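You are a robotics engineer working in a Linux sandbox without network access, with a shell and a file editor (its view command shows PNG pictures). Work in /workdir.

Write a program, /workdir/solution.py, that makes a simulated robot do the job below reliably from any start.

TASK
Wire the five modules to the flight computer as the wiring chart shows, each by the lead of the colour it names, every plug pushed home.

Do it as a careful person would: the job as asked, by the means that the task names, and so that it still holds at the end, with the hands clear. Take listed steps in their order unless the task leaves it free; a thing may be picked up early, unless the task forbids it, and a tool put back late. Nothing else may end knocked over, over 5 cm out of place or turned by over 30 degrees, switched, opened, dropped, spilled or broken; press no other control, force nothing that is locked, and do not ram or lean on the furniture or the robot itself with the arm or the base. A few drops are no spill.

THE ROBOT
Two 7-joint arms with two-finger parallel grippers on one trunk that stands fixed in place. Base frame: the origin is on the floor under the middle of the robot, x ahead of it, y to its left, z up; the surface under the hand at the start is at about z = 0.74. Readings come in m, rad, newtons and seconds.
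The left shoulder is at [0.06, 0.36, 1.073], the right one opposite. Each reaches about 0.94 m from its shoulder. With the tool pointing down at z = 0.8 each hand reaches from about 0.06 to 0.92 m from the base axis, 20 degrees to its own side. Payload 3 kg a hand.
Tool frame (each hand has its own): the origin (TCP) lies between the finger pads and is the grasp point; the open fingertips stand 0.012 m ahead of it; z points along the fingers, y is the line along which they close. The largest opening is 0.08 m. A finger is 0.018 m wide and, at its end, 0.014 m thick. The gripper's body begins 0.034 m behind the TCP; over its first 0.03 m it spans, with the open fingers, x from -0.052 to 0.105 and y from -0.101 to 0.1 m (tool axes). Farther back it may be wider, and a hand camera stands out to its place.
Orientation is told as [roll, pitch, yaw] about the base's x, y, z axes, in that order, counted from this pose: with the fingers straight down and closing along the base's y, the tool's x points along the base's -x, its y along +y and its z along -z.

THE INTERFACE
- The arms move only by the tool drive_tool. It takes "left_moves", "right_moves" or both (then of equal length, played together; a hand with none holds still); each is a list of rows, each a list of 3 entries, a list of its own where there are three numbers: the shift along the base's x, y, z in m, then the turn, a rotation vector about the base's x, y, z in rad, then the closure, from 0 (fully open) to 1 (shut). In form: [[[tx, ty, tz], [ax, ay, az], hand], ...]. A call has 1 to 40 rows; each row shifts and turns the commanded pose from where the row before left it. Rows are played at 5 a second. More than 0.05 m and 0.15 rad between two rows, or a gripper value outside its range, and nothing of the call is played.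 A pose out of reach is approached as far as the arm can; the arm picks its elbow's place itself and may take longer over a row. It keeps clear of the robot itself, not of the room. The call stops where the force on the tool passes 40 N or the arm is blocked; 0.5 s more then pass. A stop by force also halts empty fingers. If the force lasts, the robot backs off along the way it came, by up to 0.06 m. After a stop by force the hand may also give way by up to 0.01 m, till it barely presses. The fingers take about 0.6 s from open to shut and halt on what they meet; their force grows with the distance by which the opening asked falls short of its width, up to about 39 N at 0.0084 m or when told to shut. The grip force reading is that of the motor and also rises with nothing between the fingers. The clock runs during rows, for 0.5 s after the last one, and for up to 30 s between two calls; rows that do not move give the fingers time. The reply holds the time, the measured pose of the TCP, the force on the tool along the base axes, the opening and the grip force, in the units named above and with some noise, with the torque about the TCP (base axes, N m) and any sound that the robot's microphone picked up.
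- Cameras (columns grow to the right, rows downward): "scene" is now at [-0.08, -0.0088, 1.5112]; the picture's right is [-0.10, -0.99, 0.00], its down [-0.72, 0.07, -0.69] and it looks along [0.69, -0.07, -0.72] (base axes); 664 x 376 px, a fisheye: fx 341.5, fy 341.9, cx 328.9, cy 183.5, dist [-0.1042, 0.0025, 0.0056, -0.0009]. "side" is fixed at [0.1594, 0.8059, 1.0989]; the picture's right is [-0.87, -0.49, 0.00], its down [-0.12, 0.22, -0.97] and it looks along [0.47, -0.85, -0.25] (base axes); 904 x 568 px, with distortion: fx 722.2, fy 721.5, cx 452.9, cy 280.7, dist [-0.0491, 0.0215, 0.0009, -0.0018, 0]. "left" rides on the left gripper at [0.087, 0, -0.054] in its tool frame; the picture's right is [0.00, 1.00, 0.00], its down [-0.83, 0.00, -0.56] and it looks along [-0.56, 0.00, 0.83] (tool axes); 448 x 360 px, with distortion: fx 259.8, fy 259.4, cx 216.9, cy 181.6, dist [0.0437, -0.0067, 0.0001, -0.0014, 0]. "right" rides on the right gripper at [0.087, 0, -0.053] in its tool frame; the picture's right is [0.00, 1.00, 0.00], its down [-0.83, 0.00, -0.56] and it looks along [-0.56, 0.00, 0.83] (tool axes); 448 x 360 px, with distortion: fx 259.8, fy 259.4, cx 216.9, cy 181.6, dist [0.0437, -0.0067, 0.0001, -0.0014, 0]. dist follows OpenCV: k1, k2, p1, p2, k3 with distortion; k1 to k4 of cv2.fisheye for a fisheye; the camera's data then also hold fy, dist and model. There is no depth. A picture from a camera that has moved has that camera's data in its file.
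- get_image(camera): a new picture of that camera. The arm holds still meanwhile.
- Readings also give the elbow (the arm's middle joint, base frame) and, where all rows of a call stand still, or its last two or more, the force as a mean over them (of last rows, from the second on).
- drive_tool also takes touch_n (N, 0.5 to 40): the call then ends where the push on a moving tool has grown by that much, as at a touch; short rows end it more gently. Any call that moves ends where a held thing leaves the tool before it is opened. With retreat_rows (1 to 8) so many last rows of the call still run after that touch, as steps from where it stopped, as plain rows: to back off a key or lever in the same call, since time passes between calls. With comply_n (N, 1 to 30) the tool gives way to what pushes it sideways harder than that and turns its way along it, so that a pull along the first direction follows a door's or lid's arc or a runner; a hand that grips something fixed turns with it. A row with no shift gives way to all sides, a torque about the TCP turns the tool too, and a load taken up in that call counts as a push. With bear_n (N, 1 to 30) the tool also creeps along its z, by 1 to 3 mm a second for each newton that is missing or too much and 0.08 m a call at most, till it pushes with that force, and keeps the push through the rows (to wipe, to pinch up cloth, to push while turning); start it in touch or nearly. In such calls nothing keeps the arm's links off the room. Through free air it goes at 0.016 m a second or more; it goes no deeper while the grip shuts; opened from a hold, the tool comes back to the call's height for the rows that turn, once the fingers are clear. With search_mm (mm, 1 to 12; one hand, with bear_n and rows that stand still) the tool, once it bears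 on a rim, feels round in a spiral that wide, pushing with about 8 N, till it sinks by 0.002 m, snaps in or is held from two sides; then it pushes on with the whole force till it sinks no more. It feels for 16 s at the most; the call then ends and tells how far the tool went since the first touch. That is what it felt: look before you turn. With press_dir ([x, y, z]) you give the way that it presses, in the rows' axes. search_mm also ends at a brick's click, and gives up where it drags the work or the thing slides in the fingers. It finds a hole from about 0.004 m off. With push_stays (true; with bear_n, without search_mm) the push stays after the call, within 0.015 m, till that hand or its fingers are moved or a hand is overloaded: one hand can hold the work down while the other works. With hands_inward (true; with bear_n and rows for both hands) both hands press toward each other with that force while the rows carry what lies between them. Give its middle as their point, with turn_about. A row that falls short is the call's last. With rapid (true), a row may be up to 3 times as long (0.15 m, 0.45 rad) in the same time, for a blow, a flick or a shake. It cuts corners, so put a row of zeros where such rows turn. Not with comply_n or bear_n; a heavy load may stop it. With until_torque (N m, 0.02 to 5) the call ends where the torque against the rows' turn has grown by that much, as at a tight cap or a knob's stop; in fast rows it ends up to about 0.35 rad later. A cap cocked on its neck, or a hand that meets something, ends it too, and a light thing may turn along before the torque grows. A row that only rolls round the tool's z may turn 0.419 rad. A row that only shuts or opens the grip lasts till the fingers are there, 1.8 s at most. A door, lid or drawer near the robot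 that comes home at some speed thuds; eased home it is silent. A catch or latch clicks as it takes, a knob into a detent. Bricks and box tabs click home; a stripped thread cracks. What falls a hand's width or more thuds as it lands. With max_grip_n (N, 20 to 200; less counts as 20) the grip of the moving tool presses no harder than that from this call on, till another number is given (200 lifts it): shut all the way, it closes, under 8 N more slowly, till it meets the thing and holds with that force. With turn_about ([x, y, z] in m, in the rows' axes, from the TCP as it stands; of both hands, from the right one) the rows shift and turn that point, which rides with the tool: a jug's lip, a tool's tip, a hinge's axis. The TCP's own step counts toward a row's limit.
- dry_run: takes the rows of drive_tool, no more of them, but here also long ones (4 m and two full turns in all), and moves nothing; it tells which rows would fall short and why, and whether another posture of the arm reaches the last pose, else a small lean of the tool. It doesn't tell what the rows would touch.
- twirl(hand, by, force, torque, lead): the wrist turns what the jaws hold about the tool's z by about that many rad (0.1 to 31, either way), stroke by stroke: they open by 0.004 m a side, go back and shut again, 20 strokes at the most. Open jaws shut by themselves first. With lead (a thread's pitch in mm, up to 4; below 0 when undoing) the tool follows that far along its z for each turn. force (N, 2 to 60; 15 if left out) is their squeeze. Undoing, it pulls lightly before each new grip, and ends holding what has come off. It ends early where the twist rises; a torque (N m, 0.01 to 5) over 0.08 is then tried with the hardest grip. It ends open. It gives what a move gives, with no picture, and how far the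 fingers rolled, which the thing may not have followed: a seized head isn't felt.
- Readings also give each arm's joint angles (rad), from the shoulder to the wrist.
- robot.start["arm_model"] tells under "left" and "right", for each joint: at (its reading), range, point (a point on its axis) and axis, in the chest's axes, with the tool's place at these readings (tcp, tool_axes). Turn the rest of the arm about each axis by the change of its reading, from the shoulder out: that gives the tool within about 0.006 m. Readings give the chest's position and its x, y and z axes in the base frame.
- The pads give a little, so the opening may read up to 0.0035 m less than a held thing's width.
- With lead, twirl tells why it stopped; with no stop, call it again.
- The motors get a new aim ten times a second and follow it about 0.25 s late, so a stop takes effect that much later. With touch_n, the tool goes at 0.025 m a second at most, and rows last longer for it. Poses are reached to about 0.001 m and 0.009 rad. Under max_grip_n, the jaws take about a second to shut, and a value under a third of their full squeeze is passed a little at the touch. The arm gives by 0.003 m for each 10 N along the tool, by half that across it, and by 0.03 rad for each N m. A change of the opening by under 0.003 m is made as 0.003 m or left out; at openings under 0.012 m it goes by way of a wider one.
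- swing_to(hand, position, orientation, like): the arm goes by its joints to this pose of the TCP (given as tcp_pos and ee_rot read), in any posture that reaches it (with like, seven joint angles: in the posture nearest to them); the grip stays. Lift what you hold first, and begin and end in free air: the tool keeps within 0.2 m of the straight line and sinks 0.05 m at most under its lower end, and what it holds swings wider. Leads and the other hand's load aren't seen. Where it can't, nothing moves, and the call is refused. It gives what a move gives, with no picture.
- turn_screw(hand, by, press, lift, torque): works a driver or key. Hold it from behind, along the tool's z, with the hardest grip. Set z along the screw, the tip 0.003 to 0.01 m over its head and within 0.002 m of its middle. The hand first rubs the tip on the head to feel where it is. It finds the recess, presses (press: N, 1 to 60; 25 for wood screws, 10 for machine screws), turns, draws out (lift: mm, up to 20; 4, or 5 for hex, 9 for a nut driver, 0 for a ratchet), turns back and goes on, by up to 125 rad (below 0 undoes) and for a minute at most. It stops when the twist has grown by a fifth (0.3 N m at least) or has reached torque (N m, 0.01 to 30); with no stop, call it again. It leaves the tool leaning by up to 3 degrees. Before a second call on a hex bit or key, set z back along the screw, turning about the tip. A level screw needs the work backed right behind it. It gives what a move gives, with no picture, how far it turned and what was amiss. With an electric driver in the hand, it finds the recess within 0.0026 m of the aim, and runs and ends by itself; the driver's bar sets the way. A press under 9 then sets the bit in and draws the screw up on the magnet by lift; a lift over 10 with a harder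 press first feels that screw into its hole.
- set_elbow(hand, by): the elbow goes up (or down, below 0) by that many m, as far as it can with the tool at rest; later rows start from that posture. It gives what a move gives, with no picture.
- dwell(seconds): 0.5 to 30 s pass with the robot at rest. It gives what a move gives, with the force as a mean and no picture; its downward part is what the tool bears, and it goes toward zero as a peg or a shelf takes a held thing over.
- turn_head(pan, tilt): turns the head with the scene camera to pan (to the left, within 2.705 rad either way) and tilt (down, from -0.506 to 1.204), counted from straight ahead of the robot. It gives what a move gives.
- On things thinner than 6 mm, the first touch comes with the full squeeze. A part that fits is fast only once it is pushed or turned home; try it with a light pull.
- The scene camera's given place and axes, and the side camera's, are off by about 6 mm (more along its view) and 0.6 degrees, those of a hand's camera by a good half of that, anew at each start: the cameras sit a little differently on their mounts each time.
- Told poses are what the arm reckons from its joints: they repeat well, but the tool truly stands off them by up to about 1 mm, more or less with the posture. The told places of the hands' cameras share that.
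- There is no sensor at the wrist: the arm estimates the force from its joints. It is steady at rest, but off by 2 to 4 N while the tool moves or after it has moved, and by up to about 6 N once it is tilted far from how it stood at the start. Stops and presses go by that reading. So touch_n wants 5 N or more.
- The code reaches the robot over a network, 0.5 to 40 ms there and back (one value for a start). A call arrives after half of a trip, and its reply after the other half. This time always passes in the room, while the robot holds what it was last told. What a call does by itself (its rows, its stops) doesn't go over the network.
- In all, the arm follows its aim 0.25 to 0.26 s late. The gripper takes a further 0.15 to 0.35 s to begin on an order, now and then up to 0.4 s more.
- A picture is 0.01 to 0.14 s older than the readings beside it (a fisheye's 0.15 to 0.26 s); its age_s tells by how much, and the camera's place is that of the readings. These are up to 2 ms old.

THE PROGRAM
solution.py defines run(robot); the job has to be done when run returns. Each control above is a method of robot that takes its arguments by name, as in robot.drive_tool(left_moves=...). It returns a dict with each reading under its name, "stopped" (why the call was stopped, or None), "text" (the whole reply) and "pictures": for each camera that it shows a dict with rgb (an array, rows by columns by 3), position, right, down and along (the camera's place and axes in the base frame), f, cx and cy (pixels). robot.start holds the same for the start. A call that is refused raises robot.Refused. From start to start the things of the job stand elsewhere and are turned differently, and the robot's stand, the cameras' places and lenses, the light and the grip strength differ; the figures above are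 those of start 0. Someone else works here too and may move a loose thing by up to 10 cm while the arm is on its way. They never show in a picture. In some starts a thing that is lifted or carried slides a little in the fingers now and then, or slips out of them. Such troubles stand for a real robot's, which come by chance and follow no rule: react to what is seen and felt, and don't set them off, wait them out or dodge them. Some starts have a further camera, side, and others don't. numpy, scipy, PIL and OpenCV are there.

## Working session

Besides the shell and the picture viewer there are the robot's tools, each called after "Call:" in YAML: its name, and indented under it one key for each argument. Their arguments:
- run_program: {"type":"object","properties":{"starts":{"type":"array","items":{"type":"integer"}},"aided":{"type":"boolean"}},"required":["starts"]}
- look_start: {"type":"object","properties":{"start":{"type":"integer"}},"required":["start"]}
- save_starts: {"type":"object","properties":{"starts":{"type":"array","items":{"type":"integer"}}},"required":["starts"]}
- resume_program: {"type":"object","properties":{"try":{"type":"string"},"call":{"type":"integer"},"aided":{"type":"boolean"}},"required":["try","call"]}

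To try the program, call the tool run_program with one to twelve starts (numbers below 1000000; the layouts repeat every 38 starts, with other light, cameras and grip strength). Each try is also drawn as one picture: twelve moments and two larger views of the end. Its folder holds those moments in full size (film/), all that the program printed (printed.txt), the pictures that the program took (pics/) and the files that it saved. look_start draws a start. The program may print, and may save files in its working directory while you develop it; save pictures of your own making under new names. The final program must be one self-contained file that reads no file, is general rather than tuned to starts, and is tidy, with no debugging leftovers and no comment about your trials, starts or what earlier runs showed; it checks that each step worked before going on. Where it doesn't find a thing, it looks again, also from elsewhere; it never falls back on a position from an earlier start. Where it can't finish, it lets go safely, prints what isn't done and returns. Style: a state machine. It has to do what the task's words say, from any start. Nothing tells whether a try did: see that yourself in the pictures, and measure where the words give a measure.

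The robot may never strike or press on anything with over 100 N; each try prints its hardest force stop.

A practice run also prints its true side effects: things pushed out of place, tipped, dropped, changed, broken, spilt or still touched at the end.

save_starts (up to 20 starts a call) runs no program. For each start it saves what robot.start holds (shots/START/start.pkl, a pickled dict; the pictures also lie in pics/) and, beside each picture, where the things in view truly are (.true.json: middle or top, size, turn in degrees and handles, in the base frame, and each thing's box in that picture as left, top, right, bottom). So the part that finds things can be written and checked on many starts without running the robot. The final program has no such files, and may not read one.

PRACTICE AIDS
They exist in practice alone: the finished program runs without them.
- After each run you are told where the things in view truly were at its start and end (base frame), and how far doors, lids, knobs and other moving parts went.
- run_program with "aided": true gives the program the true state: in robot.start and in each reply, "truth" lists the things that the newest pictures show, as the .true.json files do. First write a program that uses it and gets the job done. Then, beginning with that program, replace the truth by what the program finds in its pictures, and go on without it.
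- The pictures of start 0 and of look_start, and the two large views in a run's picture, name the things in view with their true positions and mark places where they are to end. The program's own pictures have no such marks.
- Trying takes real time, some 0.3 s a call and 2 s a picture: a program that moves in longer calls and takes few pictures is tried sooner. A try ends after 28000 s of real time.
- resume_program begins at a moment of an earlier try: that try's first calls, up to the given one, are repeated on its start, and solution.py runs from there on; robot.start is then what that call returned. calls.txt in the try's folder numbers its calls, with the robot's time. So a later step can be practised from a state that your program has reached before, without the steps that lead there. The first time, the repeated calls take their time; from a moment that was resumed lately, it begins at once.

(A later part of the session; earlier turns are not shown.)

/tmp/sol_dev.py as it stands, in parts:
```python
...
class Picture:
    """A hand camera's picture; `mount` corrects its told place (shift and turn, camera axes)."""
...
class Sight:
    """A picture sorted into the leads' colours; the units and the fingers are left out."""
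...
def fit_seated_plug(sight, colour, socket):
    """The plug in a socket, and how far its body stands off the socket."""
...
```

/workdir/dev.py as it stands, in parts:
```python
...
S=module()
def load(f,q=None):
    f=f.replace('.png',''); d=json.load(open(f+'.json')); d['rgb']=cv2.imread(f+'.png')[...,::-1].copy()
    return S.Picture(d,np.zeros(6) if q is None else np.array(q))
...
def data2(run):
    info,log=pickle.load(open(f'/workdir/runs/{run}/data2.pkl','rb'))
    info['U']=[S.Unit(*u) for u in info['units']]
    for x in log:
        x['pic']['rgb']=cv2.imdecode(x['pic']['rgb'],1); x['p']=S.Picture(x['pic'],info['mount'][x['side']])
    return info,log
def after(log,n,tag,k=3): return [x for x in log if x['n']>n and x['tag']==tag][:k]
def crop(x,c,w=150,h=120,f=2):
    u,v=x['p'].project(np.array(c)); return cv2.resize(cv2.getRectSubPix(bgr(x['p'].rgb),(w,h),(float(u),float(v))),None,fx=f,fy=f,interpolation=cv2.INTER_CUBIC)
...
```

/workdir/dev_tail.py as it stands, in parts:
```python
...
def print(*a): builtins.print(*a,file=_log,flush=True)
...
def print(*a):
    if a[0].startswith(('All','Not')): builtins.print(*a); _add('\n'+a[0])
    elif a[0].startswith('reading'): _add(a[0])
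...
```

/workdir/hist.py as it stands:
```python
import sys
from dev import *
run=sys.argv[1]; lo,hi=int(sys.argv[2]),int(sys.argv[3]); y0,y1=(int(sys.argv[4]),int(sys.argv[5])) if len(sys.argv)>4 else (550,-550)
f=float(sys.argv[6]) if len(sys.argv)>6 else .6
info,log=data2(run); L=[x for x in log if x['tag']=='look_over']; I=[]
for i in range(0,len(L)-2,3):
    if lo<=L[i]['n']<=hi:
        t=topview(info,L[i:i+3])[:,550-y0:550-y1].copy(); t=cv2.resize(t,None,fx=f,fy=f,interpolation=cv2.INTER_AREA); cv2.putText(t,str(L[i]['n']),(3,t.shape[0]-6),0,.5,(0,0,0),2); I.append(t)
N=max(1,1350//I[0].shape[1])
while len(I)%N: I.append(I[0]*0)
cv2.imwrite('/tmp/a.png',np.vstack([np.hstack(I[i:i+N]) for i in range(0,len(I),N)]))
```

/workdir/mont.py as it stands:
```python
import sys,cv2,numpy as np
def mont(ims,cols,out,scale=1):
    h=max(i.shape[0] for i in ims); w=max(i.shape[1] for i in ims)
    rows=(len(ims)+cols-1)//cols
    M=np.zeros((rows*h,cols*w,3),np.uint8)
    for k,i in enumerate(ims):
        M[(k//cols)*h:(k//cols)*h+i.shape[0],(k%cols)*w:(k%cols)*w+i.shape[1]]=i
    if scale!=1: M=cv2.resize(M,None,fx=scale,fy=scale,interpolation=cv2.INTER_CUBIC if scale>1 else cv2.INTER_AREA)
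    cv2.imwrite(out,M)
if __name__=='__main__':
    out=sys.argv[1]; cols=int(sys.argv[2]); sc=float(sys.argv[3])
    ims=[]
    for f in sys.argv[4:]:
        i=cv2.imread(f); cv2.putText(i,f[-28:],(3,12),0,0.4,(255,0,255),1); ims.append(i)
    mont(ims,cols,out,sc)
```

View /tmp/a.png

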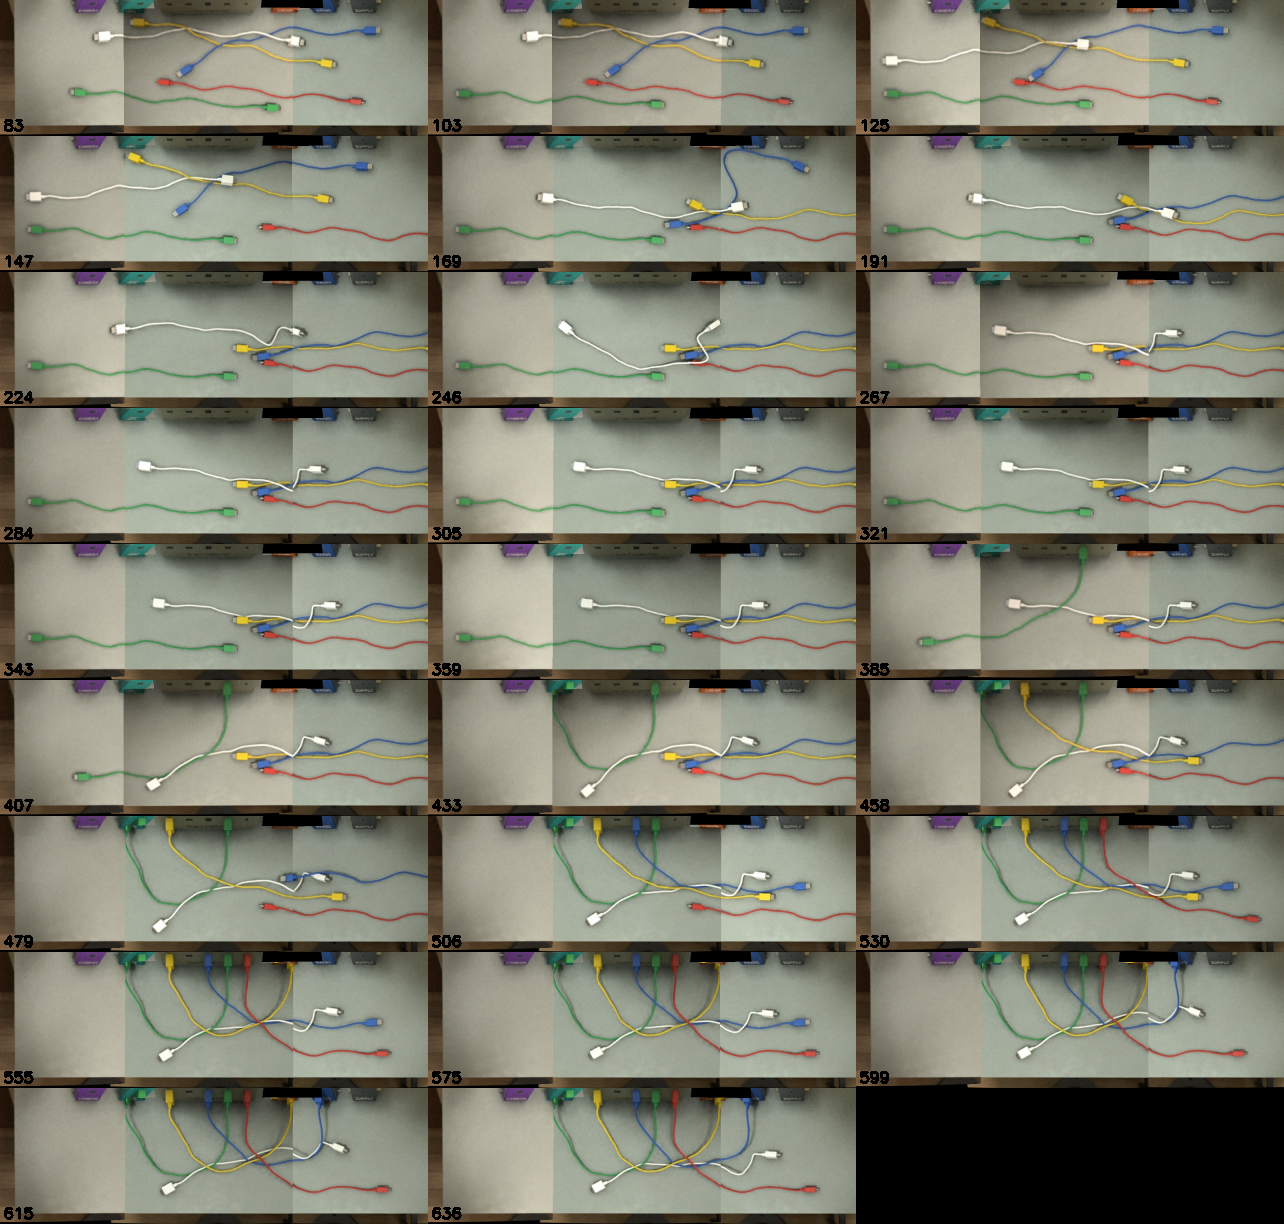

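```bash
cd /workdir && for s in 12 17 5; do sed -E 's/<(T|S[a-z]*)\([^)]*\)>//g; s/snap\([^)]*\)/snap/g; s/<Tz[0-9.]*>//g; s/ +/ /g' runs/042_start$s/log.txt | cut -c1-130; echo; done; cat > lg.sh <<'E'
#!/bin/bash
# lg.sh RUN [from to]
sed -E 's/<(T|S[a-z]*)\([^)]*\)>//g; s/< ?(T|Ssank)? ?snap\([^)]*\)>/SNAP/g; s/<Tz[0-9.]*>//g; s/ ~//g; s/ +/ /g' /workdir/runs/$1/log.txt | awk -v a=${2:-0} -v b=${3:-9999} '{n=substr($1,2)+0} n>=a&&n<=b' | cut -c1-${4:-140}
E
```

```text
 ~ ~survey (684.5 -14.7 774.5) ~
c80 green M OUT D204 y314 l(0 -4 86) | gD | PUT_DOWN 
c102 white M OUT D30 y272 l(-2 0 79) | RAKE | DRAG 
c118 white M OUT D74 y275 l(-2 -2 90) | g lean-10 op-0.1 | PUT_DOWN ~
c140 red M OUT D246 y-416 ~ r(-1 4 -98) | gD | PUT_DOWN ~
c164 yellow M OUT D127 y-293 ~ r(-1 -4 -84) | gD | PUT_DOWN ~
c188 blue M OUT D38 y-400 ~ r(-3 -4 -89) | RAKE ~
c206 blue M OUT D75 y-398 ~ r(-4 -5 -102) | g lean10 | PUT_DOWN ~
c230 white C D114 y-55 ~ r(-0 3 -87) | gD < snap> ~
c256 green C D225 y-49 r(4 6 -92) | gD held(1.7 -0.6 -1.6)t6 <Ssank snap> 
c283 green M D216 y341 l(-1 -3 92) | gD < snap>
c309 white M D133 y415 l(-0 -1 74) | gD held(-0.2 -0.1 -1.5)t0 < snap>
c333 blue C D64 y-109 r(-1 -7 81) | g lean-5 | PUT_DOWN 
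c355 blue C D127 y-104 r(-1 -3 89) | gD < snap>
c379 yellow C D145 y-142 r(-22 -0 81) | g lean10 | PUT_DOWN ~
c400 yellow C D127 y-176 r(-1 -0 85) | gD <Ssank snap> ~
c427 red C D207 y-137 r(-3 -1 87) | g < snap>
c452 yellow M D165 y-334 r(-9 -2 -100) snag21 | DRAG <the force on the tool z24.8>
c468 yellow M D156 y-338 r(-2 -4 -100) snag16 | DRAG <the force on the tool z24.9>
c484 yellow M D156 y-337 r(-4 -4 -99) | g lean10 al-12 snag21 | PUT_DOWN 
c506 yellow M D126 y-313 r(2 -1 -72) top2 | g < snap>
c530 blue M D137 y-385 r(-1 -4 -87) | gD held(2.1 -0.2 -0.8)t-4 < snap>
c554 red M D236 y-457 r(-2 2 -102) | gD < snap>
c579 CHECK r+ b+ y+ r+ g+ b+ w1.7/0.82 | PUSH_AGAIN <T popz48.9> !!fingers meet something beside 
c599 CHECK r+ b+ y+ r+ g+ b+ w+ y- g+ w+
c622 yellow C D30 y88 l(-12 17 22) top11 | g lean-5 tilt | PUT_DOWN ~
c642 yellow C D138 y140 l(2 1 72) top2 | gD al-12 | PUT_DOWN ~
c665 yellow C D138 y139 l(1 4 71) top2 | gD al-20 | PUT_DOWN ~
c688 yellow C D133 y191 l(1 9 79) top3 | gD held(-0.7 0.1 -0.5)t4 < snap>
c713 CHECK ~ r+ ~ b+ ~ y+ ~ r+ ~ g+ ~ b+ w1.6/0.78 | PUSH_AGAIN 
c744 CHECK ~ r+ ~ b+ ~ y+ ~ r+ ~ g+ ~ b+ w+ y-1.5/0.42 | PUSH_AGAIN 
c777 CHECK ~ r+ ~ b+ ~ y+ ~ r+ ~ g+ ~ b+ w1.6/0.81 y1.2/0.49 g+ w+ ~
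All five modules are wired.

 ~ ~survey (735.2 84.3 773.6) ~
c80 green M OUT D234 y370 l(1 -3 92) | gD | PUT_DOWN 
c102 white M OUT D104 y356 l(0 -2 98) | gD | PUT_DOWN
c122 yellow M OUT D168 y-196 r(5 -1 -108) | gD | PUT_DOWN
c145 red M OUT D131 y-299 r(-0 0 -91) | g | PUT_DOWN ~
c166 blue M OUT D24 y-428 r(-3 0 -87) | g tilt al10 | PUT_DOWN <the held thing left thz44.8> !!plug was held back or slipped 
c186 blue M OUT D24 y-428 r(-3 0 -88) | g lean5 tilt al2 | PUT_DOWN
c207 white C D105 y-203 l(1 1 -74) | g lean5 al20 snag2 | PUT_DOWN
c229 white C D180 y-174 l(0 2 -89) | g lean-5 | PUT_DOWN ~
c250 white C D222 y-146 l(1 3 -89) | g lean-10 | PUT_DOWN ~
c272 white C D178 y-145 l(1 2 -90) | g <the held thing left thz72.2> !!plug was held back or slipped ~
c292 white C D177 y-154 l(0 2 -86) | g <Ssank snap> ~
c318 green C D221 y-52 l(3 -2 -83) | gD < snap>
c344 yellow C D137 y50 l(-2 5 83) top2 | g lean10 al2 | PUT_DOWN 
c365 yellow C D162 y2 l(1 -2 85) | g lean5 | PUT_DOWN
c386 yellow C D131 y-8 l(-2 8 79) top4 | gD < snap>
c410 green M D231 y248 l(-0 -3 76) | g < snap>
c435 white M D113 y323 l(1 -1 40) | gD < snap>
c459 blue C D51 y-148 l(-1 -1 83) | g lean-10 tilt al-5 | PUT_DOWN 
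c480 blue C D126 y-178 r(-1 -0 93) | g < snap>
c506 red C D143 y-98 sc0.54 r(-0 0 89) sc0.53 snag21 | DRAG 
c522 red C D137 y-112 sc0.56 r(-1 0 87) sc0.59 snag20 | DRAG 
c538 red C D165 y-88 sc0.59 r(-4 -3 94) sc0.57 snag13 | DRAG 
c554 red C D139 y-70 l(-1 1 88) | gD al-5 < snap>
c579 yellow M D198 y-307 r(-1 -2 -94) | gD < snap>
c605 blue M D147 y-365 r(-3 0 -79) | g < snap>
c629 red M D151 y-496 r(-1 0 -85) | gD < snap>
c653 CHECK r+ b+ y+ r+ g+ b1.3/0.57 w+ y+ g+ w+
All five modules are wired.

 ~ ~ ~ ~ ~survey (684.5 36.0 774.0) ~
c83 green M OUT D135 y382 l(6 -4 80) | gD | PUT_DOWN 
c105 white M OUT D77 y346 l(-2 -2 88) | g tilt | PUT_DOWN
c125 blue M OUT D144 y-394 r(-0 -0 -100) | gD | PUT_DOWN
c147 red M OUT D110 y-308 r(-0 1 -105) | g | PUT_DOWN
c168 yellow M OUT D46 y-293 r(-2 -1 -71) | RAKE
c184 yellow M OUT D72 y-299 r(-1 -3 -82) | g lean10 | PUT_DOWN 
c206 white C D128 y-229 r(0 -3 -112) | gD al16 | PUT_DOWN 
c227 white C D136 y-208 r(2 -1 -93) | g < snap>
c253 red C PARK D80 y-103 r(-2 0 84) | g lean-5 | PUT_DOWN 
c274 green C D206 y-49 r(4 -0 -96) | gD < snap>
c299 green M D182 y341 l(2 -5 78) | gD held(-0.3 0.8 -0.5)t-4 < snap>
c325 white M D102 y306 l(-1 2 46) | gD held(0.0 0.9 1.0)t0 <Ssank snap> 
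c350 blue C D64 y-160 r(-1 -0 65) | g lean-5 tilt | PUT_DOWN ~
c371 blue C D195 y-182 r(-0 -1 118) | g < snap> ~
c397 yellow C D114 y-139 l(-4 0 89) | gD <Ssank snap> 
c425 red C D180 y-119 r(-3 1 86) | gD <Ssank snap> ~
c451 yellow M D147 y-323 r(-0 -3 -86) | g < snap> ~
c478 blue M D178 y-412 r(0 -0 -95) | g lean5 al2 | PUT_DOWN 
c500 blue M D138 y-359 r(-0 -0 -78) | g < snap> ~
c524 red M D153 y-454 r(-0 1 -89) | gD < snap>
c549 CHECK r+ b+ y+ r+ g+ b+ w1.5/0.81 | PUSH_AGAIN 
c573 CHECK r+ b+ y+ r+ g+ b+ w+ y+ g+ w+
All five modules are wired.
```

```bash
cd /workdir && for s in 12 17 5; do python3 hist.py 042_start$s 0 $([ $s = 17 ] && echo 270 || echo 290) 520 -550 .3; cp /tmp/a.png /tmp/h$s.png; done; python3 -c "
import cv2,numpy as np
cv2.imwrite('/tmp/a.png',np.vstack([cv2.imread(f'/tmp/h{s}.png') for s in (12,17,5)]))"
```

```text
(no output)
```

View /tmp/a.png

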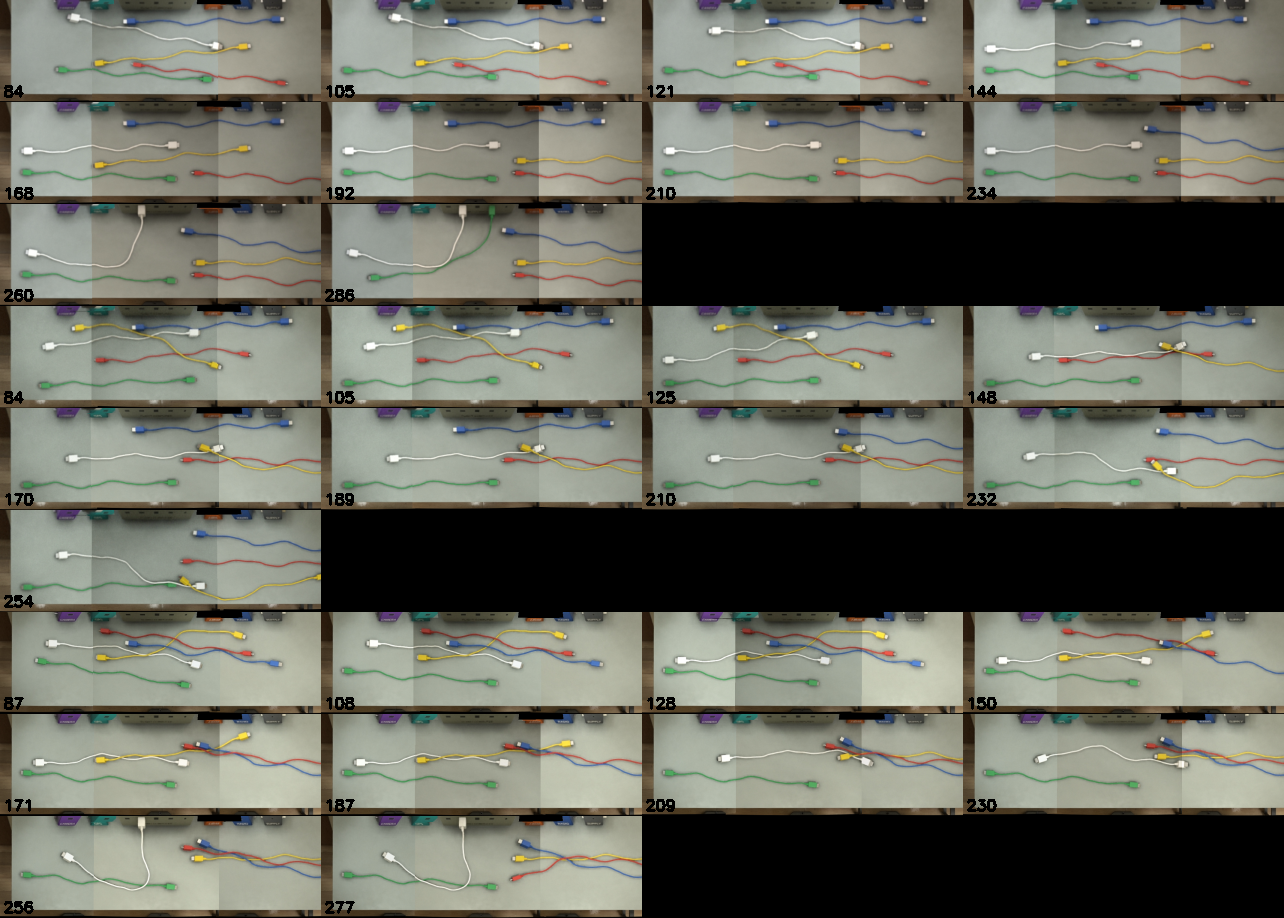

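```bash
cd /workdir && sed -n '592,600p' runs/042_start12/calls.txt | cut -c1-260; python3 - <<'E'
from dev import *
I=[]
for r,n in (('042_start12',579),('042_start12',713),('042_start12',777),('042_start21',789),('042_start5',549),('042_start5',573),('042_start17',653)):
    info,log=data2(r); x=after(log,n,'check_all',7)[6]; pl=[p for c,p in info['sockets']][6][x['side']]
    p,g=S.fit_seated_plug(S.Sight(x['p'],[]),'white',pl)
    t=min([t for t in x['truth'] if t['name']=='white plug'],key=lambda t:np.linalg.norm(t['centre']-pl))
    print(r,n,x['side'],np.round(np.degrees(x['ang'])),'gap %.1f'%(g*1e3),'fit',np.round((p.centre-pl)*1e3,1),np.round(np.degrees(p.angles[2])),'true',np.round((t['centre']-pl)*1e3,1),t['yaw'],t['centre'][0])
    I.append(crop(x,p.centre,110,110,3))
I.append(I[0]*0); cv2.imwrite('/tmp/a.png',np.vstack([np.hstack(I[:4]),np.hstack(I[4:])]))
E
```

```text
592 1118.6 s get_image
593 1122.4 s drive_tool
594 1126.1 s drive_tool
595 1126.1 s get_image
596 1130.3 s drive_tool
597 1132.2 s drive_tool
598 1133.5 s drive_tool
599 1134.8 s drive_tool
600 1135.5 s drive_tool
042_start12 579 left [-0. -0. 90.] gap 1.7 fit [-15.7   0.2  -0. ] -1.0 true [-14.6  -0.6   0. ] -89.0 0.67
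042_start12 713 left [-0. -0. 90.] gap 1.6 fit [-15.6  -0.5  -0. ] 2.0 true [-14.6  -0.6  -1. ] -90.0 0.67
042_start12 777 left [ 0.  0. 90.] gap 1.6 fit [-15.6   0.1  -0. ] -0.0 true [-14.6  -0.6   0. ] -90.0 0.67
042_start21 789 left [-0.  0. 90.] gap 1.6 fit [-15.1  -4.7  -0. ] 15.0 true [-14.7  -5.2   0.5] 104.0 0.619
042_start5 549 left [ 0.  0. 90.] gap 1.5 fit [-15.5   0.6  -0. ] -2.0 true [-14.8   1.   -0.3] -90.0 0.67
042_start5 573 left [  0.  -0. -90.] gap 0.7 fit [-14.6  -0.2  -0. ] 2.0 true [-14.8   1.   -0.3] -90.0 0.67
042_start17 653 left [ 0.  0. 90.] gap 0.8 fit [-14.8   0.3  -0. ] -1.0 true [-14.9   0.1  -0.2] -90.0 0.72
```

View /tmp/a.png

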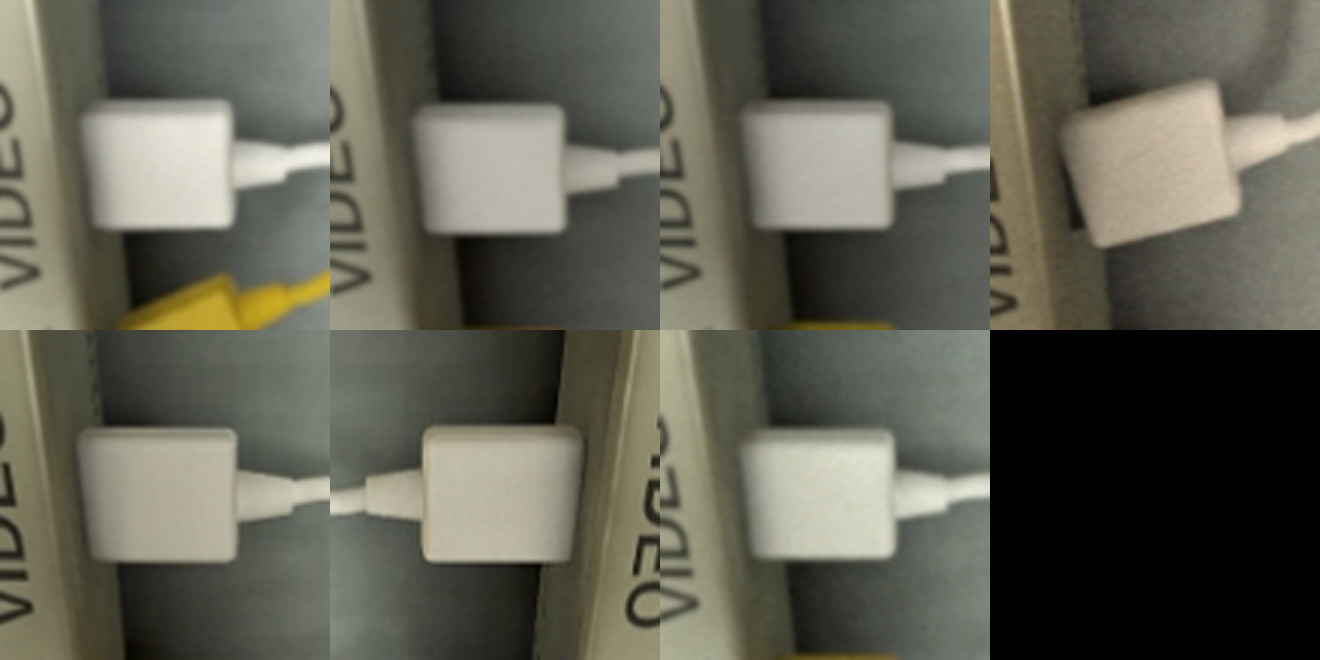

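```bash
cd /workdir && cat > t7.py <<'E'
from dev import *
import os
C='/tmp/checks.pkl'
if not os.path.exists(C):
    R=[]
    for r in sorted(glob.glob('runs/026*')+glob.glob('runs/042*')+glob.glob('runs/025*')):
        r=r[5:]
        if not os.path.exists(f'runs/{r}/data2.pkl'): continue
        info,log=data2(r)
        for x in log:
            if x['tag']!='check_all' or not x['truth']: continue
            s=np.sign(x['ang'][2]); c,pl=min(((c,p[x['side']]) for c,p in info['sockets'] if x['side'] in p),key=lambda q:abs(q[1][1]+.05*s-x['pos'][1]))
            T=[t for t in x['truth'] if t['name']==c+' plug' and np.linalg.norm(t['centre']-pl+(.014,0,0))<.012]
            face=min((.635,.685,.735,.785),key=lambda f:abs(f-pl[0]))
            if T: R.append((r,x['n'],c,pl,x['pic'],info['mount'][x['side']],T[0],face,s))
    pickle.dump(R,open(C,'wb'))
R=pickle.load(open(C,'rb'))
from multiprocessing import Pool
def f(a):
    r,n,c,pl,pic,m,t,face,s=a; p,g=S.fit_seated_plug(S.Sight(S.Picture(pic,m),[]),c,pl); return g*1e3,p.score,np.degrees(p.angles[2])
with Pool(6) as P: O=P.map(f,R)
for c in S.LEADS:
    A=np.array([(*o,(a[7]-a[6]['centre'][0])*1e3,(a[6]['yaw']+180)%180-90,(a[3][0]-a[7])*1e3) for a,o in zip(R,O) if a[2]==c])
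    for d in np.unique(np.round(A[:,3])):
        B=A[np.round(A[:,3])==d]; print(c,'true',d,'n',len(B),'gap',np.round(np.percentile(B[:,0],(0,10,50,90,100)),1),'score min %.2f'%B[:,1].min(),'|yaw|max',abs(B[:,4]).max())
print('socket x err',np.round(np.percentile([(a[3][0]-a[7])*1e3 for a in R],(0,10,50,90,100)),1))
E
python3 t7.py; python3 hist.py 042_start12 330 700 400 -550 .45
```

```text
white true 14.0 n 1 gap [-0.4 -0.4 -0.4 -0.4 -0.4] score min 0.78 |yaw|max 0.0
white true 15.0 n 64 gap [-0.9 -0.1  0.4  1.2  1.7] score min 0.62 |yaw|max 5.0
white true 16.0 n 6 gap [0.7 1.  1.6 2.2 2.3] score min 0.73 |yaw|max 14.0
green true 14.0 n 4 gap [-0.6 -0.4 -0.1  0.3  0.4] score min 0.56 |yaw|max 0.0
green true 15.0 n 63 gap [-1.6 -0.6  0.1  0.7  0.9] score min 0.37 |yaw|max 1.0
green true 18.0 n 1 gap [5.5 5.5 5.5 5.5 5.5] score min 0.65 |yaw|max 25.0
green true 20.0 n 1 gap [6.8 6.8 6.8 6.8 6.8] score min 0.49 |yaw|max 1.0
yellow true 14.0 n 15 gap [-1.4 -1.2 -0.6 -0.2 -0. ] score min 0.52 |yaw|max 0.0
yellow true 15.0 n 66 gap [-1.1 -0.8 -0.1  0.6  1.2] score min 0.42 |yaw|max 3.0
yellow true 16.0 n 1 gap [1.6 1.6 1.6 1.6 1.6] score min 0.61 |yaw|max 1.0
blue true 12.0 n 27 gap [-1.1 -0.9 -0.3  0.1  0.3] score min 0.52 |yaw|max 1.0
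blue true 13.0 n 56 gap [-0.8 -0.6  0.1  0.7  1.3] score min 0.51 |yaw|max 6.0
blue true 14.0 n 3 gap [0.6 0.7 0.8 1.2 1.3] score min 0.56 |yaw|max 1.0
red true 14.0 n 73 gap [-1.1 -0.9 -0.2  0.2  0.9] score min 0.53 |yaw|max 24.0
red true 15.0 n 11 gap [-0.5 -0.1  0.4  0.9  1.1] score min 0.55 |yaw|max 7.0
red true 18.0 n 1 gap [3.4 3.4 3.4 3.4 3.4] score min 0.69 |yaw|max 3.0
socket x err [-1.6 -1.2 -0.5  0.3  1.1]
```

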